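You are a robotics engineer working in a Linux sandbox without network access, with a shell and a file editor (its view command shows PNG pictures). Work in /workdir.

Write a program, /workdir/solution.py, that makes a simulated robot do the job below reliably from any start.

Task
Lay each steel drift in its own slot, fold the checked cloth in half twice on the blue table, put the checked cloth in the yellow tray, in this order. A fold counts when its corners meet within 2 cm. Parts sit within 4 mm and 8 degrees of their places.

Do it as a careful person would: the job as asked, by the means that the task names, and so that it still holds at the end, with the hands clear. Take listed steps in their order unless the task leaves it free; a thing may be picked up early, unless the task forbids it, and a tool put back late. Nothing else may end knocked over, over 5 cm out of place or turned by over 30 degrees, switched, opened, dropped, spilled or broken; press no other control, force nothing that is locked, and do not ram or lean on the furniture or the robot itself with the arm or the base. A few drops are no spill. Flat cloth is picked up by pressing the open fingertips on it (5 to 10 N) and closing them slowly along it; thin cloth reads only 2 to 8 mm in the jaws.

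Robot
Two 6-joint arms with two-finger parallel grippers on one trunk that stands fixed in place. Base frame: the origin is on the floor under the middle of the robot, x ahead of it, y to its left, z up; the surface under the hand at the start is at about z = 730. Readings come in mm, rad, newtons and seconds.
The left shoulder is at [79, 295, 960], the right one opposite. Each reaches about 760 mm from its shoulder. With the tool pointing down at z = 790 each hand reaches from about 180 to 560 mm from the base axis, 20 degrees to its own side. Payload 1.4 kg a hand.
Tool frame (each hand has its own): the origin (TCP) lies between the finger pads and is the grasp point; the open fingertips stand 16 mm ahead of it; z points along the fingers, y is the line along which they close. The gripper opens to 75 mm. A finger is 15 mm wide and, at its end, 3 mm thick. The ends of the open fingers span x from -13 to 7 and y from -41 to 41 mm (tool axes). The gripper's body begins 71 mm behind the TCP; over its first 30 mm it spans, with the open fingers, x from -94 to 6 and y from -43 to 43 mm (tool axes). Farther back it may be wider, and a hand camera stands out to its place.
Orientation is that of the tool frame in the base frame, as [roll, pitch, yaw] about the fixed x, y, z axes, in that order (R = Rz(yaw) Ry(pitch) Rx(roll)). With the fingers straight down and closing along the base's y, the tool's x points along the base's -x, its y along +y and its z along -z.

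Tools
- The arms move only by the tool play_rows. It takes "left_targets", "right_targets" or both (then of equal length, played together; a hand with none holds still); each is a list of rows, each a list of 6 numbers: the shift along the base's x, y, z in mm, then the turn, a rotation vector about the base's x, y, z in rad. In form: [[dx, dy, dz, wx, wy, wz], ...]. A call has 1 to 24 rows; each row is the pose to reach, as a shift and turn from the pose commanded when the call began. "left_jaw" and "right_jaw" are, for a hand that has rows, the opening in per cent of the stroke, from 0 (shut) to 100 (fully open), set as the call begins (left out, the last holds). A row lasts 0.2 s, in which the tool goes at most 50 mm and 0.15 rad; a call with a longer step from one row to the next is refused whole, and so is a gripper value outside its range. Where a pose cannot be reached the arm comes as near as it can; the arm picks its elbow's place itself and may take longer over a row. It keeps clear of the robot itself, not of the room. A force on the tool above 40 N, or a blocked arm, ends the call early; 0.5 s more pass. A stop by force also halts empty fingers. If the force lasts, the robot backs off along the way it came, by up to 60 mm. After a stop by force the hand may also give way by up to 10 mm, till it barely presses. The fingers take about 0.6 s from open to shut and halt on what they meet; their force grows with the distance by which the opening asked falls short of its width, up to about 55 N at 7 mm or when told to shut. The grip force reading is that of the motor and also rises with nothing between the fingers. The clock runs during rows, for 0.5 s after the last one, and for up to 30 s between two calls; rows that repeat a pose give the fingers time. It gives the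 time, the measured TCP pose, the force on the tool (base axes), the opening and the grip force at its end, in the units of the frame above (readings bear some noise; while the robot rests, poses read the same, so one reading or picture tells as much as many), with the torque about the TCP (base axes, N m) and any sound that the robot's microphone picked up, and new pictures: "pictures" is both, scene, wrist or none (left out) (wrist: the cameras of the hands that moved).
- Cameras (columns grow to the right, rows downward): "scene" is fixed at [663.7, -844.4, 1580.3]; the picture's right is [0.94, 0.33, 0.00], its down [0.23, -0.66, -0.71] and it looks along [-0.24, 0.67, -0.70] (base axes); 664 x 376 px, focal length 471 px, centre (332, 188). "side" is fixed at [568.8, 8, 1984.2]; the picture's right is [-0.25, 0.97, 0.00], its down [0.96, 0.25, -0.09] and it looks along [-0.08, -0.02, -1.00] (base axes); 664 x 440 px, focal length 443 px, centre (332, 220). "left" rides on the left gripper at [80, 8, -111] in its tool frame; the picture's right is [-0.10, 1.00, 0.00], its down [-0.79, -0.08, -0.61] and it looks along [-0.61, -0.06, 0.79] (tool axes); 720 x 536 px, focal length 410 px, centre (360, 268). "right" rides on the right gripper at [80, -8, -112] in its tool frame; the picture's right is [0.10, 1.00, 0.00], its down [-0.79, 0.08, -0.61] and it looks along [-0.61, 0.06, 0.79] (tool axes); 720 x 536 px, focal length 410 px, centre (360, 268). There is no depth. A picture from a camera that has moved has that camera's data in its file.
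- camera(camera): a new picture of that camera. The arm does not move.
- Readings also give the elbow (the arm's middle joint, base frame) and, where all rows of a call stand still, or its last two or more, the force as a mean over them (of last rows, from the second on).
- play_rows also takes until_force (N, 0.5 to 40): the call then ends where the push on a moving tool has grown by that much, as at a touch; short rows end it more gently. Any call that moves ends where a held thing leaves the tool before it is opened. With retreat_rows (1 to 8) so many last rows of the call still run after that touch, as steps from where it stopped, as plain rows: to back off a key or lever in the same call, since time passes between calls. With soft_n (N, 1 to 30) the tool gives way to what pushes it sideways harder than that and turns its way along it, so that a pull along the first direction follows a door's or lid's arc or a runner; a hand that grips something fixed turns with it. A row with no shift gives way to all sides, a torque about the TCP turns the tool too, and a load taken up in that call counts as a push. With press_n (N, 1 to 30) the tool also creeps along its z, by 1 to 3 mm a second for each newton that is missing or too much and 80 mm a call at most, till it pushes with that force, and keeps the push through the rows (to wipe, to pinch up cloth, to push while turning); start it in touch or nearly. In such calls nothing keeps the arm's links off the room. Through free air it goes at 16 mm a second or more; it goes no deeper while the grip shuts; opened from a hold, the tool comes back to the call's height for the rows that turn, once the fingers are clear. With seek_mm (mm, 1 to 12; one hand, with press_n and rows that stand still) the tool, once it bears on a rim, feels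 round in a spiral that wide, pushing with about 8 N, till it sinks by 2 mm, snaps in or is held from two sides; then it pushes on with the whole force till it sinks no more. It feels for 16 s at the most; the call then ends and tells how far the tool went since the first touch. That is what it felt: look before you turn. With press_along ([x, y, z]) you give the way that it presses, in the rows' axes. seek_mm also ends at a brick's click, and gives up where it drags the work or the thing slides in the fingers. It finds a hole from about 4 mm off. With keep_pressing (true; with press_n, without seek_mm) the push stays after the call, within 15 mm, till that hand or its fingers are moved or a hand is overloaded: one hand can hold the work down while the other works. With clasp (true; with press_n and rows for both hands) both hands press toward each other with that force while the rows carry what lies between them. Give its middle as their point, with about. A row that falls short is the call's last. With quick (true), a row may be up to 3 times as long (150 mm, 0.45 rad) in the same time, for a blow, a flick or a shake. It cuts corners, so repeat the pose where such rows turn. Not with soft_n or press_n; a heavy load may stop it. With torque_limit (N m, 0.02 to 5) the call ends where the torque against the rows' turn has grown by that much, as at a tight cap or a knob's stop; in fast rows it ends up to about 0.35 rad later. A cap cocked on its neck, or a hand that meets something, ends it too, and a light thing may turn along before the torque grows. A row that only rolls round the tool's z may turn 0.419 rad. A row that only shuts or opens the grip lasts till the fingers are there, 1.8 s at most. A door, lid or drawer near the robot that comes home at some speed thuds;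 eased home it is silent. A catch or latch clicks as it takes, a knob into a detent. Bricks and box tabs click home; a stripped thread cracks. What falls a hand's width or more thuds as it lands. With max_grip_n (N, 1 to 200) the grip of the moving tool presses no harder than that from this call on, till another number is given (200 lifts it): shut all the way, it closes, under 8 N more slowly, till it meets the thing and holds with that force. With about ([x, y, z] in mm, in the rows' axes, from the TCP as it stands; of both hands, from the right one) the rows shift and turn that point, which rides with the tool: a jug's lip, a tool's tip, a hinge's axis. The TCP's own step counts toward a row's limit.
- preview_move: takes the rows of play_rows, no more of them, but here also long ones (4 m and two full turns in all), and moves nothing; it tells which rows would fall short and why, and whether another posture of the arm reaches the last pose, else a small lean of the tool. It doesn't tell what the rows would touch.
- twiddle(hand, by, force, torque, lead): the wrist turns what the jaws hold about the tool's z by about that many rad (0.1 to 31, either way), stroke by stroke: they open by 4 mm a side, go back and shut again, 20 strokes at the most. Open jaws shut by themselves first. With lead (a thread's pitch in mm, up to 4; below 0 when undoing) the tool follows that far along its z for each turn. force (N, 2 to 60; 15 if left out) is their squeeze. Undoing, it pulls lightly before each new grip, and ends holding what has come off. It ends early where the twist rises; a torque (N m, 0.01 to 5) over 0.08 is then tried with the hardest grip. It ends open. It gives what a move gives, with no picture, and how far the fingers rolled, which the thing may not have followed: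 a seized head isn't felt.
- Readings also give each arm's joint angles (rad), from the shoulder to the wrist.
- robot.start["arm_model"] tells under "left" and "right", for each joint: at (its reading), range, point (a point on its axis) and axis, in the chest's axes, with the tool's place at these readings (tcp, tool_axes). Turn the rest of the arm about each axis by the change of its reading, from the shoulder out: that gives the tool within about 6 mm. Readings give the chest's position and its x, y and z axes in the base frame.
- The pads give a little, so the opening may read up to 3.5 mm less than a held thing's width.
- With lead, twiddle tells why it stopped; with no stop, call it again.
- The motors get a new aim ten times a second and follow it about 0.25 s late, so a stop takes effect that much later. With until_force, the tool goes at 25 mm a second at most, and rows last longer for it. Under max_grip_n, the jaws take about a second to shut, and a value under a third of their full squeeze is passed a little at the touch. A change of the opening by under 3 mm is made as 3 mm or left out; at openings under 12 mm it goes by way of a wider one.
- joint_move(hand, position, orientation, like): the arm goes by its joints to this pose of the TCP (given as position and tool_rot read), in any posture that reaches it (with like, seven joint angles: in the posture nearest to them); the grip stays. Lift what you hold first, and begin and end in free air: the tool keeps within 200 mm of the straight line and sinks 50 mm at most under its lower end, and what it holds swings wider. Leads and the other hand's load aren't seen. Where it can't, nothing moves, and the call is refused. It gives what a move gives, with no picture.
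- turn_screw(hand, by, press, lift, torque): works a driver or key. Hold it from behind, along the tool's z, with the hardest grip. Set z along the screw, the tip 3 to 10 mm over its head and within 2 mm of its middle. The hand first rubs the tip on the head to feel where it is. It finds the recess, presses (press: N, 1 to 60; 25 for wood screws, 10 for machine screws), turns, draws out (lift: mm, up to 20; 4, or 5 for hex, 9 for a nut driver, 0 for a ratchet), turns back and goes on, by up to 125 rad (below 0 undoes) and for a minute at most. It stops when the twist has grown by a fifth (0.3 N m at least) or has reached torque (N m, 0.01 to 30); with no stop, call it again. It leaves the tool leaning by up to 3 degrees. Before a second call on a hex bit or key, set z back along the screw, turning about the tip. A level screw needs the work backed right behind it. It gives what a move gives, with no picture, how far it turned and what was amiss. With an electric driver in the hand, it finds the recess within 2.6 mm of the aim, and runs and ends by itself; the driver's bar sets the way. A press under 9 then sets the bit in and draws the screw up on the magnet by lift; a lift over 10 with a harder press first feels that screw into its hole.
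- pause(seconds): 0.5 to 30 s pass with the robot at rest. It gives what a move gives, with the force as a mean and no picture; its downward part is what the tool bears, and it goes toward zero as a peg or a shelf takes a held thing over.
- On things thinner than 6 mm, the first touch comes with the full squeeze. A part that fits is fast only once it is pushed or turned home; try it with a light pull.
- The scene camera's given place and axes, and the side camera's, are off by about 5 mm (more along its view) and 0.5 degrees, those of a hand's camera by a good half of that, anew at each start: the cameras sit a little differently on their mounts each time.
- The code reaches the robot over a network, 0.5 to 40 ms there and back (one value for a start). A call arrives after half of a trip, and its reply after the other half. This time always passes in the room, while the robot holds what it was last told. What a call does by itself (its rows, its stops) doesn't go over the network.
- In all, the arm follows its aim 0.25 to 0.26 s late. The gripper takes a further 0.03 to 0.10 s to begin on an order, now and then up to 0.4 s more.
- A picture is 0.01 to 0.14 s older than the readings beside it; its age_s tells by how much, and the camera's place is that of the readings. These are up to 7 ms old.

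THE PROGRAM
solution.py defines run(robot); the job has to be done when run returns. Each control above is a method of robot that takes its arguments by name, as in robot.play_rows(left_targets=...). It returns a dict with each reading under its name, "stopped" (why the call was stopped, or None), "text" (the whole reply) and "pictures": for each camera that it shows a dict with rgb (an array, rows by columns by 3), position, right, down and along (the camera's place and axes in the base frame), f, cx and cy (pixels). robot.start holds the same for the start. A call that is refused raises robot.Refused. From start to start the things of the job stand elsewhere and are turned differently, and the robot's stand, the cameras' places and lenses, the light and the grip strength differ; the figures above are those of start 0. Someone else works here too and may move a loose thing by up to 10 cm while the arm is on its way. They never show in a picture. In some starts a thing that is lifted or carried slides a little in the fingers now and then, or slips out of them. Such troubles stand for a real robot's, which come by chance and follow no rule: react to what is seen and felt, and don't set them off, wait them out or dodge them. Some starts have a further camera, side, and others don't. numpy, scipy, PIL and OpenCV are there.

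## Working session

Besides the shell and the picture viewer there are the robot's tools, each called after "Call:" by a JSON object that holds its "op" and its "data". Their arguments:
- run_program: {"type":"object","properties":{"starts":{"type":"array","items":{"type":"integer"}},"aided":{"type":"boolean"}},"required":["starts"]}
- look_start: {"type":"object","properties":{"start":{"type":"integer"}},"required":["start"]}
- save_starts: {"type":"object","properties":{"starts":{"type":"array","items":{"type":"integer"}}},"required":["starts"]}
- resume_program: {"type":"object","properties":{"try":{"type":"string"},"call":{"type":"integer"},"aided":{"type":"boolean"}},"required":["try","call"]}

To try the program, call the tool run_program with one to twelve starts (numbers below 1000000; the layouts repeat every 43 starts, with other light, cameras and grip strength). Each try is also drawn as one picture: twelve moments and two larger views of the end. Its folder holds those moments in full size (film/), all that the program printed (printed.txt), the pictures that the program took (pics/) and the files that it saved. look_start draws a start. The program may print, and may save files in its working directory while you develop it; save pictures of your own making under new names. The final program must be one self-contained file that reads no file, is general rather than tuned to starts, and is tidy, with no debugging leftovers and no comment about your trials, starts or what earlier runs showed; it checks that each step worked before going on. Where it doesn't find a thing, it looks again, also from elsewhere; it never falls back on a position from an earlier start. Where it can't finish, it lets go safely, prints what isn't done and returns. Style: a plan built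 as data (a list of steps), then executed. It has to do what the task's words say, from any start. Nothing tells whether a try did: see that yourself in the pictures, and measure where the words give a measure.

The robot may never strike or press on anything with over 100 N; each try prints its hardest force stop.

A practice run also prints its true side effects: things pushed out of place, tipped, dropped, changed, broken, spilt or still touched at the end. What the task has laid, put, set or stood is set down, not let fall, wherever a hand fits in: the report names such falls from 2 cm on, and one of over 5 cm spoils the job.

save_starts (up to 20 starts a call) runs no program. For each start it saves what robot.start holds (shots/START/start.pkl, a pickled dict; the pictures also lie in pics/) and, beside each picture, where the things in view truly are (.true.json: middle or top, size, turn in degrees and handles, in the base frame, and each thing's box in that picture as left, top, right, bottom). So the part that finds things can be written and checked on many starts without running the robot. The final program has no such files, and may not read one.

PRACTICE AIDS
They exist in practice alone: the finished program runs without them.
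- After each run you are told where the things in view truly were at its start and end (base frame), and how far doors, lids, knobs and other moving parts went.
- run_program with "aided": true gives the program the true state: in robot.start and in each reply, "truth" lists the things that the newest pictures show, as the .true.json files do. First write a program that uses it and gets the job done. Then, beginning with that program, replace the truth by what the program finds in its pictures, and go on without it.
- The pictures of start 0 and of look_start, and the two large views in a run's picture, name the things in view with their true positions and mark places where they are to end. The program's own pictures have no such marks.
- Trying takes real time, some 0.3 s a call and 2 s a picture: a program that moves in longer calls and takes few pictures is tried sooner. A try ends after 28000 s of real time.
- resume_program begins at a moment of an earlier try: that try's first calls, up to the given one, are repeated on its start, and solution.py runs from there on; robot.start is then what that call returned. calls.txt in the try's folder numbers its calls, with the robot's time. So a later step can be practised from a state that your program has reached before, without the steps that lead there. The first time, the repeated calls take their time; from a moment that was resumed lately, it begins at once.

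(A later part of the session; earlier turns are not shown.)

```bash
cd /workdir; cat src/30_arm.py src/40_survey.py
```

```text
# ---------------------------------------------------------------- the arms

STROKE = 75.0
TIP = np.array([0.0, 0.0, 16.0])
FINGER = np.array([[-49.3, 1.89, -34.87], [-5.2, -0.4, 15.4], [5.42, 0.43, 15.76], [6.21, 2.39, 15.83],
                   [6.49, 7.14, -11.96], [7.23, 23.52, -52.97], [4.9, 23.6, -61.3]])
HAND = np.array([[x, y, z] for y in (-1, 1) for x, y, z in (
    (0, 42 * y, 16), (5, 55 * y, -58), (-94, 46 * y, -71), (-94, 46 * y, -110), (100, 32 * y, -100),
    (100, 32 * y, -135), (-85, 38 * y, -200), (-5, 38 * y, -200))])
JOINTS = [0, 1, 3, 4, 5, 6]
JOINT_PLAY = np.array([0.003, 0.011, 0.006, 0.004, 0.004, 0.004])
WIGGLE = np.array([0.5, 1.2, -1.2, 0.7, 0.7, 0.7])
JOINT_STIFFNESS = np.array([75.0, 75.0, 75.0, 15.0, 15.0, 15.0]) * 1000


def hand_pose(p, yaw=0.0, tilt=0.0):
    """Fingers down, closing across the heading yaw, their tips swung along it by tilt."""
    return Pose(p, rot(UP * yaw) @ rot([0, -tilt, 0]) @ np.diag([-1.0, 1.0, -1.0]))


def tips_at(p, yaw=0.0, tilt=0.0):
    pose = hand_pose(p, yaw, tilt)
    return pose.shifted(-pose.R @ TIP)


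PARKED = {"left": hand_pose([250, 340, 930]), "right": hand_pose([205, -275, 930], 1.35)}


def finger(side, opening):
    return (FINGER + [0, opening / 2, 0]) * [1, side, 1]


def cross_matrix(v):
    return np.array([[0, -v[2], v[1]], [v[2], 0, -v[0]], [-v[1], v[0], 0]])


class Arm:
    """One arm. Its poses are true ones, in the table's frame: the readings are corrected
    by a model of the joints' errors that is learnt from the hand camera's pictures."""

    def __init__(self, name, start):
        self.name, self.side = name, 1 if name == "left" else -1
        model = start["arm_model"][name]
        chest = Pose(start["chest position"], np.array(start["chest axes"]).T)
        self.rest, self.limits = np.array(model["at"])[JOINTS], np.array(model["range"])[JOINTS].T
        self.points, self.axes = chest(model["point"])[JOINTS], unit(np.array(model["axis"])[JOINTS] @ chest.R.T)
        u, _, vt = np.linalg.svd(np.array(model["tool_axes"]).T)
        self.tool = chest * Pose(model["tcp"], u @ vt)
        self.fixes, self.finger_fits, self.load = [], [], 0.0
        self.learn()
        self.take(start)
        self.aim, self.aim_known = self.read, True
        self.drawn_mount = self.mount = self.read.inv() * View(start["pictures"][name]).pose

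    def take(self, reply):
        self.read = Pose(reply[self.name + "_position"],
                         Rotation.from_euler("xyz", reply[self.name + "_tool_rot"]).as_matrix())
        self.q = self.solve(self.read, np.array(reply[self.name + "_joint angles"])[JOINTS])[0]
        self.opening = reply[self.name + "_gripper_width"]
        self.force = np.array(reply[self.name + "_ft_force"])

    def forward(self, q):
        """The tool's pose as it would be read, and its Jacobian."""
        link, points, axes = Pose(np.zeros(3), np.eye(3)), [], []
        for point, axis, angle in zip(self.points, self.axes, q - self.rest):
            points.append(link(point))
            axes.append(link.R @ axis)
            turn = rot(axis * angle)
            link = link * Pose(point - turn @ point, turn)
        tool = link * self.tool
        return tool, np.vstack([np.cross(axes, tool.p - points).T, np.transpose(axes)])

    def solve(self, pose, q, correct=False):
        scale = np.array([1, 1, 1, 200, 200, 200])
        for _ in range(25):
            tool, jac = self.forward(q)
            miss = (tool.moved(self.error(q)) if correct else tool).step_to(pose) * scale
            if norm(miss) < 0.03:
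                break
            jac = jac * scale[:, None]
            step = np.linalg.solve(jac.T @ jac + 30 * np.eye(6), jac.T @ miss)
            q = q + step * min(1, 0.5 / abs(step).max())
            q[2] = max(q[2], 0.1)
        return q, norm(miss)

    def joints_for(self, pose, bend=0.3):
        """Joint readings that truly give this pose, or None if it is out of reach."""
        swing = heading(pose.p - self.points[0])
        twist = wrap(swing - heading(pose.R[:, 1]) + np.pi / 2)
        guess = np.array([-self.side * swing, 0.7, 1.3, 1.1, np.pi / 2, -self.side * twist])
        q, miss = self.solve(pose, guess, True)
        inside = (q > self.limits[0] + 0.05).all() and (q < self.limits[1] - 0.05).all()
        return q if miss < 1 and inside and q[2] > bend and self.clear_of_body(self.forward(q)[0]) else None

    def clear_of_body(self, read):
        """Whether camera and gripper keep off the arm's own foot and the beam that it stands on."""
        camera = [80, 8 * self.side, -111]
        x, y, z = read([camera] + [[ahead, across, back] for across in (-38, 38)
                                   for ahead, back in ((0, 10), (0, -50), (0, -110), (-66, -66))]).T
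        beam = np.hypot(np.maximum(x - 160, 0), np.maximum(abs(z - 815) - 20, 0))
        foot = np.hypot(x - self.points[0][0], y - self.points[0][1]) - 65 + np.maximum(z - 1000, 0)
        return min(beam.min(), foot.min()) > 34

    def bend(self, q, force):
        """How much farther the soft joints must be told to go for the tool to push with this force."""
        return self.forward(q)[1][:3].T @ (force + UP * self.load) / JOINT_STIFFNESS

    def error_terms(self, q):
        """Unit causes of error: those that hold everywhere, and those near this posture only."""
        tool, jac = self.forward(q)
        frame = np.eye(6)
        frame[:3, 3:] = -cross_matrix(tool.p - [500, 0, TABLE])
        growth = np.r_[tool.p - [500, 0, TABLE], 0, 0, 0][:, None]
        return np.hstack([0.04 * jac, 0.04 * jac * jac[2] / 500, frame * [12, 12, 3, 0.006, 0.006, 0.012],
                          0.01 * growth, np.kron(np.diag([2, 0.006]), tool.R)]), 0.003 * jac

    @staticmethod
    def nearness(a, b):
        return np.exp(-((a[:, None] - b[None]) ** 2).sum(2) / 0.6)

    def learn(self):
        """Fit the errors to the pictures so far, as a Gaussian process."""
        fixes = self.fixes[:8] + self.fixes[8:][-24:]
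        self.known = np.array([q for q, _, _ in fixes]).reshape(-1, 6)
        self.wide, self.near = np.zeros((0, 25)), np.zeros((0, 6))
        errors, noise = np.zeros((len(fixes), 6)), np.zeros((6 * len(fixes),) * 2)
        for i, (q, camera, covariance) in enumerate(fixes):
            wide, near = self.error_terms(q)
            self.wide, self.near = np.vstack([self.wide, wide]), np.vstack([self.near, near])
            tool = camera * self.mount.inv()
            errors[i] = self.forward(q)[0].step_to(tool)
            lever = np.eye(6)
            lever[:3, 3:] = -cross_matrix(tool.p - camera.p)
            noise[6 * i:6 * i + 6, 6 * i:6 * i + 6] = (4 * lever @ covariance @ lever.T
                                                       + np.diag([0.4] * 3 + [0.0015] * 3) ** 2)
        local = np.kron(self.nearness(self.known, self.known), np.ones((6, 6))) * (self.near @ self.near.T)
        self.weights = np.linalg.solve(self.wide @ self.wide.T + local + noise, errors.ravel())

    def error(self, q):
        wide, near = self.error_terms(q)
        local = np.repeat(self.nearness(q[None], self.known)[0], 6) * self.weights
        return wide @ (self.wide.T @ self.weights) + near @ (self.near.T @ local)

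    @property
    def pose(self):
        return self.read.moved(self.error(self.q))

    def view(self, picture):
        """This hand's picture, with the gripper marked as hidden."""
        view = View(picture).seen_from(self.mount)
        for side in (-1, 1):
            fill(view.hidden, view.project(np.vstack([finger(side, self.opening),
                                                      [[-45, side * (self.opening / 2 + 30), -62]]])))
        fill(view.hidden, view.project([[x, y, z] for x, z in ((7, -66), (-60, -37), (7, -100))
                                        for y in (-75, 75)]))
        view.hidden = cv2.dilate(view.hidden, disk(4))
        return view.seen_from(self.pose * self.mount)

    def find_mount(self, view):
        """Find how the camera sits on the hand, from the outline of the open fingers."""
        edges, polarity = [], []
        for side in (-1, 1):
            corners = finger(side, self.opening)
            for a, b, count in zip(corners, corners[1:], (4, 1, 1, 3, 4)):
                edges += list(pieces(a, b, norm(b - a) / count))
                polarity += [-side] * count
        edges = np.array(edges)

        def mount(x):
            return self.drawn_mount * Pose(x[:3], rot(x[3:]))

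        step, _, _, found = fit_edges(view, lambda x: (edges, np.array(polarity)),
                                      lambda x, e: view.seen_from(mount(x)).project(e),
                                      [2.5, 2.5, 6] + [0.005] * 3)
        if np.percentile(found, 25) > 0.4:
            self.finger_fits.append(step)
            self.mount = mount(np.median(self.finger_fits, axis=0))


class Rig:
    """The robot: moves its arms in true coordinates and takes located pictures."""

    def __init__(self, robot):
        self.robot = robot
        self.left, self.right = self.arms = [Arm(name, robot.start) for name in ("left", "right")]
        self.table, self.pictures = None, {}

    def play(self, paths, jaw=None, **options):
        """Play poses (as read) for each arm, leaving out any that it falls short of. Returns why it stopped, or None."""
        count = max(len(path) for path in paths.values())
        queue = [{arm: path[min(i, len(path) - 1)] for arm, path in paths.items()} for i in range(count)]
        skip = 1
        while queue:
            steps = {arm: arm.aim.step_to(pose) for arm, pose in queue[0].items()}
            longest = max(max(norm(step[:3]) / 48, norm(step[3:]) / 0.145) for step in steps.values())
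            parts = int(longest / (3 if options.get("quick") else 1)) + 1
            rows = [{arm: arm.aim.moved(step * k / parts) for arm, step in steps.items()} for k in range(1, parts)]
            bridge = len(rows)
            rows = (rows + queue)[:24]
            call = {}
            for arm in paths:
                call[arm.name + "_targets"] = [arm.aim.step_to(row[arm]).tolist() for row in rows]
                arm.aim = rows[-1][arm]
                if jaw is not None:
                    call[arm.name + "_jaw"] = float(np.clip(100 * jaw / STROKE, 0, 100))
            reply = self.robot.play_rows(**call, **options)
            self.pictures = reply["pictures"]
            short = re.search(r"out of reach.*?row (\d+)", reply["text"])
            for arm in self.arms:
                arm.take(reply)
                if reply["stopped"] or short:
                    arm.aim, arm.aim_known = arm.read if arm in paths else arm.aim, False
            if reply["stopped"]:
                return reply["stopped"]
            queue = queue[max((int(short[1]) if short else len(rows)) - bridge, skip):]
            skip = 2 * skip if short else 1
        return None

    def move(self, goals, pace=35.0, hold=0, force=0.0, **options):
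        """Take each arm through its list of true poses, all in step, at pace mm a row, pushing with force."""
        stops = {}
        for arm, poses in goals.items():
            joints = [arm.joints_for(pose, 0.15) for pose in poses]
            if any(q is None for q in joints):
                raise Trouble(f"a pose is out of the {arm.name} arm's reach")
            stops[arm] = [arm.solve(arm.aim, arm.q)[0]]
            lag = stops[arm][0] - arm.q - arm.bend(arm.q, force)
            for before, q in zip([arm.q] + joints, joints):
                way = np.sign(q - before)
                keep = (abs(q - before) < 0.0015) | ((abs(q - before) < 0.05) & (lag * way > JOINT_PLAY))
                lag = np.where(keep, lag, way * JOINT_PLAY)
                stops[arm].append(q + lag + arm.bend(q, force))
        paths = {arm: [] for arm in goals}
        for leg in range(len(stops[arm]) - 1):
            def between(arm, t):
                return arm.forward(stops[arm][leg] * (1 - t) + stops[arm][leg + 1] * t)[0]

            count = 1
            for arm in goals:
                poses = [between(arm, t) for t in np.linspace(0, 1, 5)]
                steps = np.array([a.step_to(b) for a, b in zip(poses, poses[1:])])
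                count = max(count, 4 * norm(steps[:, :3]).max() / pace, 4 * norm(steps[:, 3:]).max() / max(0.13, pace / 380))
            for arm in goals:
                paths[arm] += [between(arm, t) for t in np.linspace(0, 1, int(np.ceil(count)) + 1)[1:]]
        return self.play({arm: path + path[-1:] * hold for arm, path in paths.items()}, **options)

    def press(self, goals, force, rows=4, **options):
        """Push at these poses with this force: a vector, or one for each arm."""
        paths, forces = {}, force if isinstance(force, dict) else dict.fromkeys(goals, force)
        for arm, pose in goals.items():
            force = forces[arm]
            q = arm.joints_for(pose, 0.15)
            if q is None:
                raise Trouble(f"a pose is out of the {arm.name} arm's reach")
            friction = JOINT_PLAY * np.clip((arm.bend(q, force) - arm.bend(q, 0)) / 0.01, -1, 1)
            start, end = arm.solve(arm.aim, arm.q)[0], q + arm.bend(q, force) + friction
            paths[arm] = [arm.forward(start + (end - start) * t)[0] for t in np.arange(1, rows + 1) / rows]
        return self.play({arm: path + path[-1:] for arm, path in paths.items()}, **options)

    def overhang(self, pose):
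        """How far the hand at this pose is too near the far wall and the left one."""
        return np.maximum(pose(HAND)[:, :2].max(0) - self.table.far_corner + [22, 18], 0)

    def reaches(self, arm, *poses, bend=0.55):
        return all(not self.overhang(pose).any() and arm.joints_for(pose, bend) is not None for pose in poses)

    def way(self, arm, start, a, goal):
        """Poses from start (joints a) to goal that keep the fingers near the straight line and the hand off the walls."""
        b = arm.joints_for(goal, 0.15)
        if b is None:
            raise Trouble(f"a pose is out of the {arm.name} arm's reach")
        poses = []
        for t in np.linspace(0, 1, int(max(norm(goal.p - start.p) / 60, abs(b - a).max() / 0.35)) + 2)[1:-1]:
            q = a + (b - a) * t
            swung = arm.forward(q)[0].moved(arm.error(q))
            straight = Pose(start.p + (goal.p - start.p) * t, swung.R)
            choices = [straight, Pose(at(swung.p, straight.p[2]), swung.R)]
            choices += [straight.shifted([out, 0, 0]) for out in (20, 40, 60, 90)]
            choices = [pose.shifted(-at(self.overhang(pose), 0)) for pose in choices]
            poses += [pose for pose in choices if arm.joints_for(pose, 0.2) is not None][:1]
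        return poses + [goal], b

    def travel(self, arm, *stops, **options):
        poses, q = [arm.pose], arm.q
        for stop in stops:
            leg, q = self.way(arm, poses[-1], q, stop)
            poses += leg
        return self.move({arm: poses[1:]}, **options)

    def settle(self, goals, within=1.0, tries=3):
        """Work against the joints' friction till each arm is at its goal."""
        for _ in range(tries):
            misses = {arm: arm.pose.step_to(goal) for arm, goal in goals.items()}
            off = {arm: [goals[arm]] for arm, miss in misses.items()
                   if norm(miss[:3]) > within or norm(miss[3:]) > 0.01 * within}
            if not off:
                return
            self.move(off, hold=1)

    def stay(self, arms, rows, **options):
        return self.play({arm: [arm.aim] * rows for arm in arms}, **options)

    def find_aim(self, *arms):
        """A stop leaves an arm commanded to some pose near its reading: come to that from both sides to learn it."""
        arms, readings = [arm for arm in arms if not arm.aim_known], []
        for way in (0.03, -0.03) * bool(arms):
            self.play({arm: [arm.forward(arm.solve(arm.aim, arm.q)[0] + way * WIGGLE)[0]] * 2 + [arm.aim] * 3 for arm in arms})
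            readings.append([arm.q for arm in arms])
        for arm, joints in zip(arms, zip(*readings)):
            dbg('aim', arm.name, arm.aim.step_to(arm.forward(np.mean(joints, 0))[0]) * DEG)
            arm.aim, arm.aim_known = arm.forward(np.mean(joints, 0))[0], True

    def put_down(self, arm):
        """Lower whatever this hand holds till it rests, let go and rise."""
        if 1 < arm.opening < 25:
            depth = max(arm.pose(TIP)[2] - TABLE - 2, 1)
            self.play({arm: [arm.aim.shifted(-UP * down) for down in np.linspace(0, depth, int(depth / 10) + 2)[1:]]},
                      until_force=12)
            arm.load = 0.0
            self.stay([arm], 4, jaw=35)
            self.play({arm: [arm.aim.shifted(UP * rise) for rise in (15, 35, 60)]})

    def park(self, *arms):
        self.move({arm: [PARKED[arm.name]] for arm in arms})
        self.find_aim(*arms)

    def scene(self):
        view = View(self.robot.camera(camera="scene")["pictures"]["scene"])
        return view.seen_from(self.table.eye) if self.table else view

    def snap(self, arm):
        self.stay([arm], 1, pictures="wrist")
        return arm.view(self.pictures[arm.name])

    def look(self, arm):
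        """A picture of this hand's camera, located against the table where that shows."""
        view = self.snap(arm)
        if arm.opening > 70 and len(arm.finger_fits) < 5:
            arm.find_mount(view)
            view = arm.view(self.pictures[arm.name])
        return self.place(arm, arm.q, view)

    def look_at(self, arm, target, focus, yaws=(0.0, -0.5, 0.5, -1.0, 1.0)):
        """Look with the target at the point focus of the tool's frame. None if no such pose is in reach."""
        for tilts in ((0.1, 0.0, 0.2, -0.1), (0.3, -0.2, 0.4, -0.3, 0.5)):
            for yaw in yaws:
                for tilt in tilts:
                    pose = hand_pose(target, yaw, tilt)
                    pose = pose.shifted(-pose.R @ focus)
                    if self.reaches(arm, pose):
                        self.travel(arm, pose, jaw=STROKE)
                        self.find_aim(arm)
                        return self.look(arm)
        return None

    def place(self, arm, q, view):
        rough = len(arm.fixes) < 3
        fix = self.table.locate(view, [30] * 3 + [0.08] * 3 if rough else [6] * 3 + [0.02] * 3)
        if rough and fix and fix.agreement < 0.9:
            fix = self.table.locate(view.seen_from(fix.pose), [30] * 3 + [0.08] * 3)
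        view.fix = fix if fix and fix.agreement > 0.82 else None
        if view.fix:
            arm.fixes.append((q, fix.pose, fix.covariance))
            arm.learn()
            view.pose = arm.forward(q)[0].moved(arm.error(q)) * arm.mount
        return view


# ---------------------------------------------------------------- getting to know the arms

def calibrate(rig):
    """Map the table, then let both hands look at it from several sides to learn their true poses."""
    rig.park(*rig.arms)
    scene = rig.scene()
    table = rig.table = Table(scene)
    near, middle = table.near_corner[0], table.far_corner[1] - TABLE_SIZE[1] / 2
    looks = {rig.left: [(500, 250, 900, 0.0, 0.2), (near + 90, middle + 230, 880, 0.0, 0.0),
                        (near + 170, middle + 400, 880, -0.9, 0.0), (near + 190, middle + 130, 880, 0.9, 0.0),
                        (560, 200, 820, -0.3, 0.4)],
             rig.right: [(500, -250, 900, 0.0, 0.2), (400, 0, 880, 0.9, 0.0), (380, -230, 860, 1.8, 0.0),
                         (560, -130, 820, 0.3, 0.4)]}
    taken = []
    for arm, places in looks.items():
        for *p, yaw, tilt in places:
            pose = hand_pose(p, yaw, tilt)
            if arm.joints_for(pose) is not None:
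                rig.move({arm: [pose]}, jaw=STROKE)
                taken.append((arm, arm.q, rig.look(arm)))
        rig.park(arm)
    for _ in range(3):
        tilt = sum((view.fix.scene_tilt for _, _, view in taken if view.fix), np.eye(2, 3) / 0.01 ** 2)
        scene.pose = scene.pose.moved(np.r_[0, 0, 0, 2 * np.linalg.solve(tilt[:, :2], tilt[:, 2]), 0])
        rig.table = Table(scene)
        for arm in rig.arms:
            arm.fixes = []
        for arm, q, view in sorted(taken, key=lambda look: look[2].fix is None):
            if not view.fix and arm.fixes:
                view.pose = arm.forward(q)[0].moved(arm.error(q)) * arm.mount
            rig.place(arm, q, view)
    for arm in rig.arms:
        if len(arm.fixes) < 2:
            raise Trouble(f"the {arm.name} hand's camera cannot find the table")
    return [view for arm, _, view in taken if arm is rig.left]
```

```bash
cd /workdir; cat src/55_drifts.py src/60_cloth.py
```

```text
# ---------------------------------------------------------------- handling the drifts

NEAR_FOCUS, MID_FOCUS, FAR_FOCUS = np.array([[-24.0, 0, 94], [-40, 0, 150], [-45, 0, 220]])
CARRY = TABLE + 42


def dip_of(drift):
    """The slope at which a drift goes into its slot."""
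    return 0.01 + 15 / drift.length


def spine(drift, pose, count=7):
    return pose(np.linspace(-0.5, 0.5, count)[:, None] * [drift.length, 0, 0])


def aligned(hand, held, centre, axis):
    """The hand pose nearest to this one that puts the held drift's middle at centre, along the line axis."""
    now = (hand * held).R[:, 0]
    turn = np.cross(now, axis * np.sign(now @ axis))
    R = rot(unit(turn) * np.arcsin(norm(turn))) @ hand.R
    return Pose(centre - R @ held.p, R)


class Workbench:
    """The board and the drifts, worked by the left hand."""

    def __init__(self, rig):
        self.rig, self.arm = rig, rig.left
        self.loose, self.laid = {}, []
        self.board = self.cloth = None

    def find_board(self):
        for focus in (MID_FOCUS, FAR_FOCUS, NEAR_FOCUS):
            self.rig.park(*self.rig.arms)
            scene = self.rig.scene()
            self.cloth = cv2.dilate(cloth_mask(self.rig.table, scene).astype(np.uint8), disk(5)) > 0
            board = spot_board(self.rig.table, scene)[1]
            view = self.rig.look_at(self.arm, board.p, focus)
            if view:
                camera, _, contrast = fit_board(view, board, [6, 6, 0.5, 0.001, 0.001, 0.03])
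                if contrast > 0.55:
                    board = view.pose * camera.inv() * board
                    self.board = flat_pose(at(board.p, SLOT_FLOOR), board.yaw)
                    return
        raise Trouble("the board with the slots is not to be seen")

    def slot(self, drift):
        return self.board * flat_pose([0, drift.slot, HEX_FLAT], 0)

    def without_laid(self, view):
        view = copy.copy(view)
        view.hidden = view.hidden.copy()
        for drift in self.laid:
            cover(view, drift, self.slot(drift), view.hidden)
        return view

    def without_board(self, view, solids):
        view = self.without_laid(view)
        for solid in view.project(self.board(solids)):
            fill(view.hidden, solid)
        view.hidden = cv2.dilate(view.hidden, disk(1))
        return view

    def steel(self, view, seen):
        """Whether this is grey steel, rather than an empty slot that feigns a drift's outline."""
        board = self.board([[x, y, 0] for x in (-60, -10, 0, 10, 60) for y in range(-108, 109, 4)])
        body = seen.pose([[x, 0, 3] for x in np.linspace(5, seen.drift.length - 30, 25) - seen.drift.length / 2])
        wood, metal = (sample(warmth(view.log), view.project(points))[view.shows(points)] for points in (board, body))
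        return len(wood) < 30 or len(metal) < 5 or np.percentile(wood, 70) - np.median(metal) > 0.22

    def recognise(self, view, bar, length):
        seen = identify(self.without_laid(view), bar, length, [drift for drift in DRIFTS if drift not in self.laid])
        return seen if seen and (bar.p[2] < SLOT_FLOOR or self.steel(view, seen)) else None

    def slot_in(self, view, drift, pose, spread):
        """The slot of a drift that is at this pose, where the picture shows it; None if it does not."""
        hidden = cv2.dilate(cover(view, drift, pose, self.without_laid(view).hidden), disk(2))
        camera, _, contrast = fit_board(view, self.board, np.repeat([2.5, 0.008], 3) * spread, hidden)
        return view.pose * camera.inv() * self.slot(drift) if contrast > 0.55 else None

    def survey(self, effort):
        """Look over the left part of the table for loose drifts; with more effort from elsewhere and farther round."""
        rig, table = self.rig, self.rig.table
        corner = np.array([table.near_corner[0], table.far_corner[1]])
        spots = [corner + spot for spot in ((200, -170), (60, -160), (60, -320), (200, -330))]
        spots += [self.board.p[:2] + [0, y] for y in (-70, 70)] * (effort > 0)
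        spots += [corner + (x, -480) for x in (220, 80)] * (effort > 1)
        yaws = np.roll([0.0, -0.6, 0.6], -effort)
        views = [rig.look_at(self.arm, at(spot, TABLE), MID_FOCUS if effort % 2 else FAR_FOCUS, yaws) for spot in spots]
        views = [self.without_laid(view) for view in views if view]
        top = table.holds(PLAN_VIEW, -25) & (PLAN_VIEW[..., :2] < table.far_corner - 18).all(2)
        on_board = (abs(self.board.inv()(PLAN_VIEW)[..., :2]) < BOARD_SIZE / 2 + 25).all(2)
        box = [[[x, y, z] for x in (-87, 87) for y in (-117, 117) for z in (-16, 1)]]
        self.loose = {}
        for allowed, z, solids in ((top & ~self.cloth, TABLE, box), (on_board, SLOT_FLOOR + 4, BRACKET_BLOCKS),
                                   (self.cloth & (effort > 0), TABLE + 1, box)):
            for bar, length in spot_bars([self.without_board(view, solids) for view in views], allowed, z + HEX_FLAT):
                if len(self.loose) + len(self.laid) == len(DRIFTS) and all(
                        seen.evidence > seen.drift.length for seen in self.loose.values()):
                    return
                around = bar([[x, y, 0] for x in np.linspace(-length / 2 - 12, length / 2 + 12, 5) for y in (-9, 9)])
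                view = max(views, key=lambda view: view.shows(around).sum() - norm(view.pose.p - bar.p) / 100)
                self.note(self.recognise(view, bar, length))

    def note(self, seen):
        if seen and seen.evidence > getattr(self.loose.get(seen.drift), "evidence", 0):
            self.loose[seen.drift] = seen

    def find(self, drift):
        """The drift as a close look shows it just now."""
        for effort in range(-1, 4):
            if effort >= 0:
                self.survey(effort)
                dbg('survey', effort, [(d.name, round(s.evidence / d.length, 1)) for d, s in self.loose.items()])
            if drift in self.loose:
                pose = self.loose.pop(drift).pose
                yaws = sorted(wrap(pose.yaw + np.array([0, np.pi])), key=abs)
                view = self.rig.look_at(self.arm, pose.p, NEAR_FOCUS,
                                        [yaw + turn for turn in (0, -0.4, 0.4, 1.2, -1.2) for yaw in yaws])
                seen = view and self.recognise(view, flat_pose(pose.p, pose.yaw), drift.length)
                dbg('hover', drift.name, seen and (seen.drift.name, round(seen.contrast, 2), round(seen.evidence / seen.drift.length, 1)))
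                if seen and seen.drift is drift:
                    return seen
                self.note(seen)
        raise Trouble(f"the {drift.name} drift is not to be found")

    def slot_tilts(self, drift):
        """Tilts at which the hand may take this drift so as to reach its slot."""
        slot = self.slot(drift)
        return [tilt - dip_of(drift) for tilt in np.arange(0.35, 0.82, 0.05) if self.rig.reaches(
            self.arm, tips_at(slot.p + [6, 0, 20], wrap(slot.yaw, np.pi), tilt), bend=0.75)][:4]

    def grasp(self, pose, tilts, skews=(0.0,)):
        """A hand pose that takes a drift lying at this pose, by choice with its butt toward the camera."""
        point = pose([-5, 0, 0])
        for skew in skews:
            for yaw in pose.yaw + skew + np.array([0, np.pi]):
                for tilt in tilts:
                    hand = tips_at(at(point, max(point[2] - HEX_FLAT, TABLE) + 6 * abs(np.sin(tilt))), yaw, tilt)
                    if self.rig.reaches(self.arm, hand, hand.shifted(UP * 45)):
                        return hand
        return None

    def room(self, hand):
        """The gap that the lowered fingers leave to the board and to the other drifts."""
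        tips = hand([[x, y, TIP[2]] for x in (-12, 0, 12) for y in (-26, -20, 20, 26)])
        gaps = [norm((spine(drift, seen.pose, 25)[:, None] - tips)[..., :2]).min() - HEX_CORNER
                for drift, seen in self.loose.items()]
        if tips[:, 2].min() < SLOT_FLOOR - 3:
            gaps.append((abs(self.board.inv()(tips)[:, :2]) - BOARD_SIZE / 2).max(1).min())
        return min(gaps + [2.5])

    def holds(self):
        return 9 < self.arm.opening < 24

    def pick(self, seen, hand):
        """Take the drift and lift it. Returns its pose in the hand, or None."""
        rig, arm, across = self.rig, self.arm, hand.R[:, 1]
        aside = max(np.arange(-15, 16), key=lambda aside: self.room(hand.shifted(across * aside)) - 0.2 * abs(aside))
        hand = hand.shifted(across * aside)
        dbg('aside', aside)
        rig.travel(arm, hand.shifted(UP * 45), hand.shifted(UP * 22), jaw=40, hold=1)
        rig.settle({arm: hand.shifted(UP * 22)}, 1.5, 2)
        rig.move({arm: [hand.shifted(UP * 5)]}, pace=8)
        rig.press({arm: hand}, -1.5 * UP)
        for side in np.array([1, -1]) * (np.sign(aside) or 1):
            if arm.pose.p[2] > hand.p[2] + 6:
                rig.press({arm: hand}, across * side * 5 - UP * 2)
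                rig.press({arm: Pose(at(arm.pose.p, hand.p[2]), hand.R)}, -2.5 * UP)
        if arm.pose.p[2] > hand.p[2] + 6:
            return None
        rig.stay([arm], 5, jaw=0, max_grip_n=200)
        if not self.holds():
            return None
        held = arm.pose.inv() * seen.pose
        held = aligned(held, flat_pose([0, 0, 0], 0), held.p * [1, 0, 1], unit(held.R[:, 0] * [1, 0, 1]))
        arm.load = 0.018 * (seen.drift.length - 26)
        hand = Pose(at(arm.pose.p, hand.p[2]), hand.R)
        rig.move({arm: [hand.shifted(UP * max(CARRY + HEX_FLAT - seen.pose.p[2], 22))]}, pace=15)
        return held if self.holds() else None

    def let_go(self):
        arm = self.arm
        arm.load = 0.0
        self.rig.play({arm: [arm.read] * 2})
        self.rig.stay([arm], 4, jaw=max(30, arm.opening + 8))
        self.rig.move({arm: [arm.pose.shifted(UP * np.clip(TABLE + 75 - arm.pose.p[2], 10, 50))]}, pace=12)

    def set_down(self, pose):
        """Carry what is held to where the hand has this pose, and stand it on the table."""
        self.rig.travel(self.arm, pose.shifted(UP * (CARRY - TABLE)), pace=25)
        if self.holds():
            self.rig.move({self.arm: [pose.shifted(UP * 5)]}, pace=8)
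            self.rig.press({self.arm: pose}, -1.5 * UP)

    def turn_round(self, seen):
        """Move a drift that lies awkwardly to a free place where it can be taken for its slot."""
        drift, table = seen.drift, self.rig.table
        hand = self.grasp(seen.pose, (0.2, 0.1, 0.3, 0.0, 0.4, -0.1, 0.5, 0.6, -0.2, -0.3), (0, 0.2, -0.2, 0.45, -0.45))
        if hand is None:
            raise Trouble(f"the {drift.name} drift is out of reach")
        others = np.vstack([spine(other, s.pose) for other, s in self.loose.items()]
                           + [PLAN_VIEW[self.cloth][::20], self.board(BRACKET_BLOCKS[:, 0])])
        places = [flat_pose([table.near_corner[0] + x, table.far_corner[1] - y, TABLE + HEX_FLAT], yaw)
                  for x in (90, 130, 170) for y in range(130, 380, 40) for yaw in (0, -0.7, 0.7, -1.4, 1.4)]
        tilts = self.slot_tilts(drift)
        for place in sorted(places, key=lambda place: -min(norm(spine(drift, place)[:, None] - others).min(), 70)):
            turn = place.yaw - heading(-hand.R[:, 0])
            lying = flat_pose(place.p, seen.pose.yaw + turn)
            goal = lying * flat_pose(seen.pose.p, seen.pose.yaw).inv() * hand
            if self.rig.reaches(self.arm, goal, goal.shifted(UP * 45)) and self.grasp(lying, tilts):
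                if self.pick(seen, hand):
                    self.set_down(goal)
                    self.loose[drift] = seen._replace(pose=lying)
                return self.let_go()
        raise Trouble(f"there is no room to turn the {drift.name} drift")

    def insert(self, drift, held):
        """Carry the held drift to its slot, dip its near end in and draw it to the slot's end."""
        rig, arm, slot = self.rig, self.arm, self.slot(drift)
        hand = flat_pose([0, 0, 0], wrap(slot.yaw, np.pi) - heading(-arm.pose.R[:, 0])) * arm.pose
        ahead, dip = np.sign(slot.R[0, 0]), dip_of(drift)

        def goal(along, lift):
            sloped = aligned(hand, held, slot([ahead * along, 0, 0]), slot.R @ [ahead * np.cos(dip), 0, np.sin(dip)])
            tip = (sloped * held)([drift.length / 2, 0, 0])[2] - drift.pin
            lowest = min((sloped * held)(drift_corners(drift))[..., 2].min(), tip)
            return sloped.shifted(UP * (slot.p[2] - HEX_FLAT + lift - lowest))

        above = goal(6, CARRY - SLOT_FLOOR - 3)
        if not rig.reaches(arm, above, goal(5, 0), bend=0.4):
            return False
        rig.travel(arm, above, pace=25, hold=2)
        for spread in (1, 2, 3):
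            if not self.holds():
                return False
            view = rig.snap(arm)
            seen = max((fit_drift(view, drift, arm.pose * held * Pose([0, 0, 0], rot([roll, 0, 0])),
                                  [3, 0.5, 1.5, 0.1, 0.04, 0.01], spread) for roll in (0, np.pi / 6)),
                       key=lambda sighting: sighting.evidence)
            found = self.slot_in(view, drift, seen.pose, spread)
            dbg('ins', drift.name, seen.contrast, bool(found), (arm.pose * held).step_to(seen.pose) * DEG)
            slot = found or slot
            if found and seen.contrast > 0.42:
                held = arm.pose.inv() * seen.pose
                break
        if not rig.reaches(arm, goal(5, 10), goal(5, 0), bend=0.35):
            return False
        rig.move({arm: [goal(5, 10), goal(5, 0)]}, pace=5, hold=1)
        for along, pull, weight in ((4, 0, 2), (-1.4, 4, 1.5), (-1.4, 5, 0.5)):
            if self.holds():
                rig.press({arm: goal(along, 0)}, slot.R @ [-ahead * pull, 0, -weight], rows=3)
        return True

    def seated(self, drift):
        """Whether a look at its slot shows the drift lying flat in it."""
        if drift in self.laid:
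            self.laid.remove(drift)
        for yaws in ((0, -0.4, 0.4), (0.5, -0.5, 0)):
            view = self.rig.look_at(self.arm, self.slot(drift).p, NEAR_FOCUS, yaws)
            slot = view and self.slot_in(view, drift, self.slot(drift), 1.5)
            if not slot:
                continue
            fits = [fit_drift(view, drift, slot * flat_pose([0, 0, 0], turn) * pose,
                              [3.5 if pose.p.any() else 1.5, 1, 0.02, 0.002, 0.0002, 0.015], above=slot.p[2] - 1)
                    for pose in resting_poses(drift) for turn in (0, np.pi)]
            flat, best = (max(some, key=lambda sighting: sighting.contrast) for some in (fits[:2], fits))
            dbg('seated', drift.name, flat.contrast, best.contrast, slot.inv()(flat.pose.p))
            if not self.steel(view, best):
                return False
            if flat.contrast > max(0.55, best.contrast - 0.03) and norm(flat.pose.p - slot.p) < 3.2:
                self.laid.append(drift)
                return True
        if slot and best.contrast > 0.5:
            self.loose[drift] = best
        return False

    def attempt(self, drift, insist):
        """One try at getting a drift into its slot. Unless told to insist, one that lies awkwardly is left."""
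        seen = self.find(drift)
        hand = self.grasp(seen.pose, self.slot_tilts(drift))
        if hand is None and not insist:
            self.loose[drift] = seen
            return True
        if hand is None:
            self.turn_round(seen)
            return False
        held = self.pick(seen, hand)
        dbg('picked', bool(held), self.arm.opening)
        inserted = held and self.insert(drift, held)
        if held and not inserted and self.holds():
            self.set_down(hand)
        self.let_go()
        return bool(inserted) and self.seated(drift)

    def lay(self, drift, insist):
        if drift in self.laid and self.seated(drift):
            return
        trouble = Trouble(f"the {drift.name} drift will not go into its slot")
        for _ in range(8 if insist else 2):
            try:
                if self.attempt(drift, insist):
                    return
            except Trouble as error:
                trouble = error
                dbg('trouble', error)
                self.rig.put_down(self.arm)
        if insist:
            raise trouble


# ---------------------------------------------------------------- the cloth

CLOTH = 317.0
TRAY, TRAY_RIM = 222.0, 30.0


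def plan_colours(table, view, z=TABLE + 1):
    """The picture as a plan view, in log colours measured from those of the bare table, and where it shows anything."""
    points = PLAN_VIEW + np.float32([0, 0, z - TABLE])
    colours, shown = sample(view.log, view.project(points)), view.shows(points)
    shown &= view.pose.p[2] - z > 0.4 * norm(points - view.pose.p)
    bare = shown & (table.weight > 0)
    usual = np.percentile(warmth(colours[bare]), 50) if bare.any() else 0
    bare &= warmth(colours) <= usual + 0.3
    colours = colours - np.median(colours[bare if bare.any() else shown], 0)
    return np.moveaxis(colours * shown[..., None], 2, 0), shown & (colours.max(2) > -0.55)


def largest(mask, worth):
    count, labels = cv2.connectedComponents(mask.astype(np.uint8))
    sums = np.bincount(labels.ravel(), (worth * mask).ravel(), count)
    return (labels == sums.argmax()) & (sums.max() > 0)


def cloth_marks(table, view, z=TABLE + 1):
    """Where a picture shows cloth colours, where red checks, and where anything but the dark hands."""
    (red, green, blue), shown = plan_colours(table, view, z)
    checks = red - green > 0.38
    bright = cv2.morphologyEx((2 * red - 2 * green + blue > 0.36).astype(np.uint8), cv2.MORPH_OPEN, disk(1))
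    mask = cv2.morphologyEx((bright | checks) & table.holds(PLAN_VIEW, -5), cv2.MORPH_CLOSE, disk(5))
    mask = cv2.morphologyEx(mask, cv2.MORPH_OPEN, disk(2))
    return mask > 0, checks, shown


def cloth_mask(table, *views, z=TABLE + 1):
    """The ground that the cloth covers: some picture shows cloth there, and none shows anything else."""
    cloth, checks, shown = np.moveaxis([cloth_marks(table, view, z) for view in views], 1, 0)
    mask = cloth.any(0) & ~(shown & ~cloth).any(0)
    return largest(cv2.morphologyEx(mask.astype(np.uint8), cv2.MORPH_OPEN, disk(3)), checks.any(0))


def outline_of(mask):
    contours = cv2.findContours(mask.astype(np.uint8), cv2.RETR_EXTERNAL, cv2.CHAIN_APPROX_NONE)[0]
    return point_of(max(contours, key=len)[:, 0])


def four_corners(outline):
    """Corners of a four-sided outline: near right, far right, far left, near left."""
    box = cv2.boxPoints(cv2.minAreaRect(outline.astype(np.float32))).astype(float)
    box = box[np.argsort(np.arctan2(*(box - box.mean(0)).T[::-1]))]
    box = np.roll(box, -unit(np.roll(box, -1, 0) - box)[:, 0].argmax(), 0)
    lines = []
    for a, b in zip(box, np.roll(box, -1, 0)):
        along = unit(b - a)
        out = np.array([along[1], -along[0]])
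        t, depth = (outline - a) @ along / norm(b - a), (a - outline) @ out
        side = np.vstack([outline[(abs(t - 0.5) < 0.4) & (depth < 35)], a, b])
        vx, vy, x, y = cv2.fitLine(side.astype(np.float32), cv2.DIST_HUBER, 0, 0.01, 0.01).ravel()
        lines.append([-vy, vx, vx * y - vy * x])
    lines = np.array(lines)
    corners = np.array([np.linalg.lstsq(lines[[i - 1, i], :2], lines[[i - 1, i], 2], rcond=None)[0] for i in range(4)])
    return corners if norm(corners - box).max() < 50 else box


Patch = namedtuple("Patch", "centre yaw size filling")


def patch_of(mask):
    """The rectangle that a mask shows, or None; its yaw is within 45 degrees of straight ahead."""
    if mask.sum() * CELL ** 2 < 5000:
        return None
    c = four_corners(outline_of(mask))
    ahead, left = (c[1] - c[0] + c[2] - c[3]) / 2, (c[3] - c[0] + c[2] - c[1]) / 2
    yaw = heading(unit(ahead) * norm(ahead) + [left[1], -left[0]])
    return Patch(c.mean(0), yaw, np.array([norm(ahead), norm(left)]), mask.sum() * CELL ** 2 / norm(ahead) / norm(left))


def resembles(patch, size, within):
    return bool(patch) and abs(patch.size - size).max() < within and patch.filling > 0.9


def plan_points(patch, points):
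    return flat_pose(at(patch.centre, 0), patch.yaw)(np.c_[points, np.zeros(len(points))])[:, :2]


def gap_to(patch, points):
    """How far the nearest of these points lies outside the rectangle."""
    local = (np.asarray(points)[:, :2] - patch.centre) @ rot(UP * patch.yaw)[:2, :2]
    return (abs(local) - patch.size / 2).max(1).min()


def rim_of(patch):
    corners = np.array([[-1, -1], [1, -1], [1, 1], [-1, 1], [-1, -1]]) * patch.size / 2
    return plan_points(patch, np.vstack([np.linspace(a, b, 20) for a, b in zip(corners, corners[1:])]))


def tray_in(table, scene, *views):
    """The square that fits the yellow in these pictures best, or None. The scene counts least: furniture may hide the tray."""
    votes = 0.0
    for view in (scene,) + views:
        (_, green, blue), shown = plan_colours(table, view, TABLE + TRAY_RIM)
        yellow = cv2.morphologyEx((green - blue > 0.55).astype(np.uint8), cv2.MORPH_CLOSE, disk(3)) > 0
        votes = votes + np.where(yellow, *([0.5, -0.1] if view is scene else [1, -1])) * shown * table.holds(PLAN_VIEW, -20)
    offsets, fits = np.dstack(np.meshgrid(*[np.arange(-450, 450, CELL)] * 2)), []
    for yaw in np.arange(-0.78, 0.78, 0.02):
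        points = table.near_corner + [290, 200] + offsets @ rot(UP * yaw)[:2, :2].T
        score = cv2.blur(sample(np.float32(votes), cell_of(points)), (round(TRAY / CELL),) * 2)
        fits.append(Patch(points.reshape(-1, 2)[score.argmax()], yaw, np.array([TRAY, TRAY]), score.max()))
    tray = max(fits, key=lambda fit: fit.filling)
    return tray if tray.filling > 0.05 else None
```

```bash
cd /workdir; cat runs/101_start19/dbg.txt | head -90; cat dev/dd.py; cat dev/tagpics.py
```

```text
24 board [531.7 287.9 746. ] -0.0
32 survey 0 [('long', np.float64(1.6)), ('medium', np.float64(1.8)), ('short', np.float64(1.5)), ('stubby', np.float64(1.6)), ('tiny', np.float64(1.3))]
34 hover long ('long', np.float32(0.67), np.float64(1.6))
34 aside 0
41 picked True 17.1
43 ins long 0.65 True [ 0.8 -0.1 -1.4  0.4 -0.2  0.1]
52 seated long 0.72 0.72 [-1.4  0.1 -0. ]
54 hover medium ('medium', np.float32(0.7), np.float64(1.7))
56 hover short ('short', np.float32(0.63), np.float64(1.4))
56 aside 0
64 picked True 17.1
66 ins short 0.69 True [ 0.7 -0.1 -0.7  0.2 -0.3 -0.1]
75 seated short 0.78 0.78 [-1.4 -0.8  0. ]
77 hover stubby ('stubby', np.float32(0.64), np.float64(1.3))
77 aside 0
84 picked True 16.8
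86 ins stubby 0.65 True [ 0.7 -0.1 -1.1 -0.3 -0.8  0.1]
95 seated stubby 0.74 0.74 [-1.9 -0.1 -0. ]
97 hover tiny ('tiny', np.float32(0.63), np.float64(1.4))
97 aside 0
104 picked True 16.8
106 ins tiny 0.68 True [ 0.1 -0.   0.5  0.  -0.1 -0.2]
115 seated tiny 0.68 0.69 [-1.6  0.7 -0. ]
117 seated long 0.73 0.73 [-1.3  0.1 -0. ]
119 hover medium ('medium', np.float32(0.72), np.float64(1.8))
119 aside 0
125 trouble a pose is out of the left arm's reach
136 survey 0 [('medium', np.float64(1.8))]
138 hover medium ('medium', np.float32(0.71), np.float64(1.7))
138 aside 0
144 trouble a pose is out of the left arm's reach
155 survey 0 [('medium', np.float64(1.7))]
157 hover medium ('medium', np.float32(0.69), np.float64(1.7))
157 aside 0
162 trouble a pose is out of the left arm's reach
173 survey 0 [('medium', np.float64(1.8))]
175 hover medium ('medium', np.float32(0.71), np.float64(1.7))
175 aside 0
181 picked True 17.1
183 ins medium 0.32 True [-2.3  0.5  1.9  1.7  0.4  0. ]
184 ins medium 0.32 True [-1.8  0.4  2.1  1.5 -0.2  0. ]
185 ins medium 0.3 True [-3.   0.6  0.1  3.5  2.7  0.4]
194 seated medium 0.59 0.61 [-1.   0.3  0. ]
196 seated short 0.76 0.76 [-1.4 -0.8  0. ]
198 seated stubby 0.73 0.73 [-2.  -0.1 -0. ]
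200 seated tiny 0.67 0.67 [-1.6  0.7 -0. ]
201 step 0
208 tray [ 375.9 -348.2] 0.12 [222. 222.] 1.23
210 cloth [473.7 -16. ] 0.24 [319.2 310.8] 1.02
210 slide to [463.5 -16. ] 0.0
216 t squared 302,137,0 316,-182,0 629,-167,0 614,150,0 jaws 0.3 0.0
218 cloth [464.3 -17.4] 0.04 [315.8 317.4] 1.01
219 step 1 tray [ 375.9 -348.2] 0.12 [222. 222.] 1.23
221 cloth [464.3 -17.5] 0.04 [315.8 317.3] 1.01
224 corner 57.04 448.71 [ 1.8 -0.5] -0.03
225 corner 77.08 419.54 [ 2.2 -1.4] 0.02
233 T scoop 47 46 jaws 2.4 2.4 behind 0.0 0.0
233 t lifted 334,136,56 348,-174,57 609,-168,0 595,149,0 jaws 2.4 2.4
234 t high 289,136,146 303,-177,147 487,-173,0 474,143,0 jaws 2.4 2.4
235 corner 37.75 339.18 [-0.8 -0.5] -0.01
235 corner 34.85 347.37 [-2.4 -2.6] 0.0
235 bottom [-1.7 -1.5] -0.01 275.02
236 t spread 367,144,77 386,-170,78 485,-173,0 476,144,0 jaws 2.4 2.4
237 corner 62.31 250.94 [4.1 3.6] -0.01
237 corner 59.14 236.75 [-0.1 -2.5] -0.01
237 bottom [2.  0.5] -0.02 278.96
240 t landed 427,148,10 443,-168,11 484,-171,0 473,145,0 jaws 2.4 2.4
241 corner 180.75 203.98 [-3.2 -0.4] -0.07
241 corner 174.2 214.71 [-1.6  1.4] 0.05
241 bottom [-2.4  0.6] 0.01 271.23
243 t pinned 430,146,2 443,-169,3 485,-171,0 473,145,0 jaws 2.4 2.4
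245 t opened 460,150,4 473,-167,13 477,-171,0 464,147,0 jaws 60.3 59.7
247 T fold1 L -4,3,3 R -1,4,4 top 10
248 step 2 tray [ 375.9 -348.2] 0.12 [222. 222.] 1.23
250 cloth [390.2 -13.5] 0.04 [158.2 325. ] 1.02
250 slide to [455.  20.] -1.3
257 T fold1 L 2,4,2 R 3,1,4 top 10
258 step 3 tray [ 375.9 -348.2] 0.12 [222. 222.] 1.23
260 cloth [451.7  15.3] 0.34 [318.9 158.6] 1.02
263 corner 57.75 450.86 [ 0.6 -0.3] 0.0
264 corner 28.97 410.83 [-0.3 -0.6] 0.0
273 T scoop 50 51 jaws 3.6 4.8 behind 0.0 0.0
273 t lifted 596,-20,1 360,-91,65 361,-93,58 597,-18,0 jaws 3.6 4.8
274 t high 506,-68,1 337,-101,154 338,-103,148 506,-66,0 jaws 3.6 4.8
275 corner 58.46 206.53 [ 13.8 -19.8] -0.09
275 corner 88.65 151.48 [  2.5 -28.7] -0.09
275 bottom [ -0.3 -25.6] -0.11 120.01
276 t spread 508,-67,1 403,-91,85 403,-93,78 509,-66,0 jaws 3.6 4.8
277 corner 34.74 196.55 [-4.7  1.2] 0.06
277 corner 32.25 135.35 [-0.3 -0.6] 0.05
import pickle,sys,numpy as np
run,name,a,b=sys.argv[1],sys.argv[2],int(sys.argv[3]),int(sys.argv[4]); log=pickle.load(open(f'runs/{run}/log.pkl','rb'))
for i in range(a,b+1):
    n,k,o=log[i]; t=[t for t in o.get('truth') or [] if t['name'].startswith(name)]
    if 'left_position' in o: print(i,len(k.get('left_targets',[])),k.get('left_jaw'),np.round(o['left_position'],1),np.round(o['left_tool_rot'],2),np.round(o['left_ft_force']),o['left_gripper_width'],[{k:v for k,v in x.items() if k not in('name','box','size','handles')} for x in t],(o['stopped'] or '')[:50])
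import sys,glob,subprocess
# usage: tagpics.py tool ncols run starts tags nth cams
tool,n,run,starts,tags,nth,cams=sys.argv[1:8]; args=[]
for s in starts.split(','):
    d=glob.glob(f'runs/{run}_start{s}')[0]; L=open(d+'/dbg.txt').read().splitlines()
    for c in cams.split(','):
        for t in tags.split(','):
            k=[int(l.split()[0]) for l in L if l.split()[2:3]==[t]]
            if k: args.append(f'{d[5:]}:{k[min(int(nth),len(k)-1)]}:{c}')
subprocess.run(['python3',f'dev/{tool}.py',n]+args)
```

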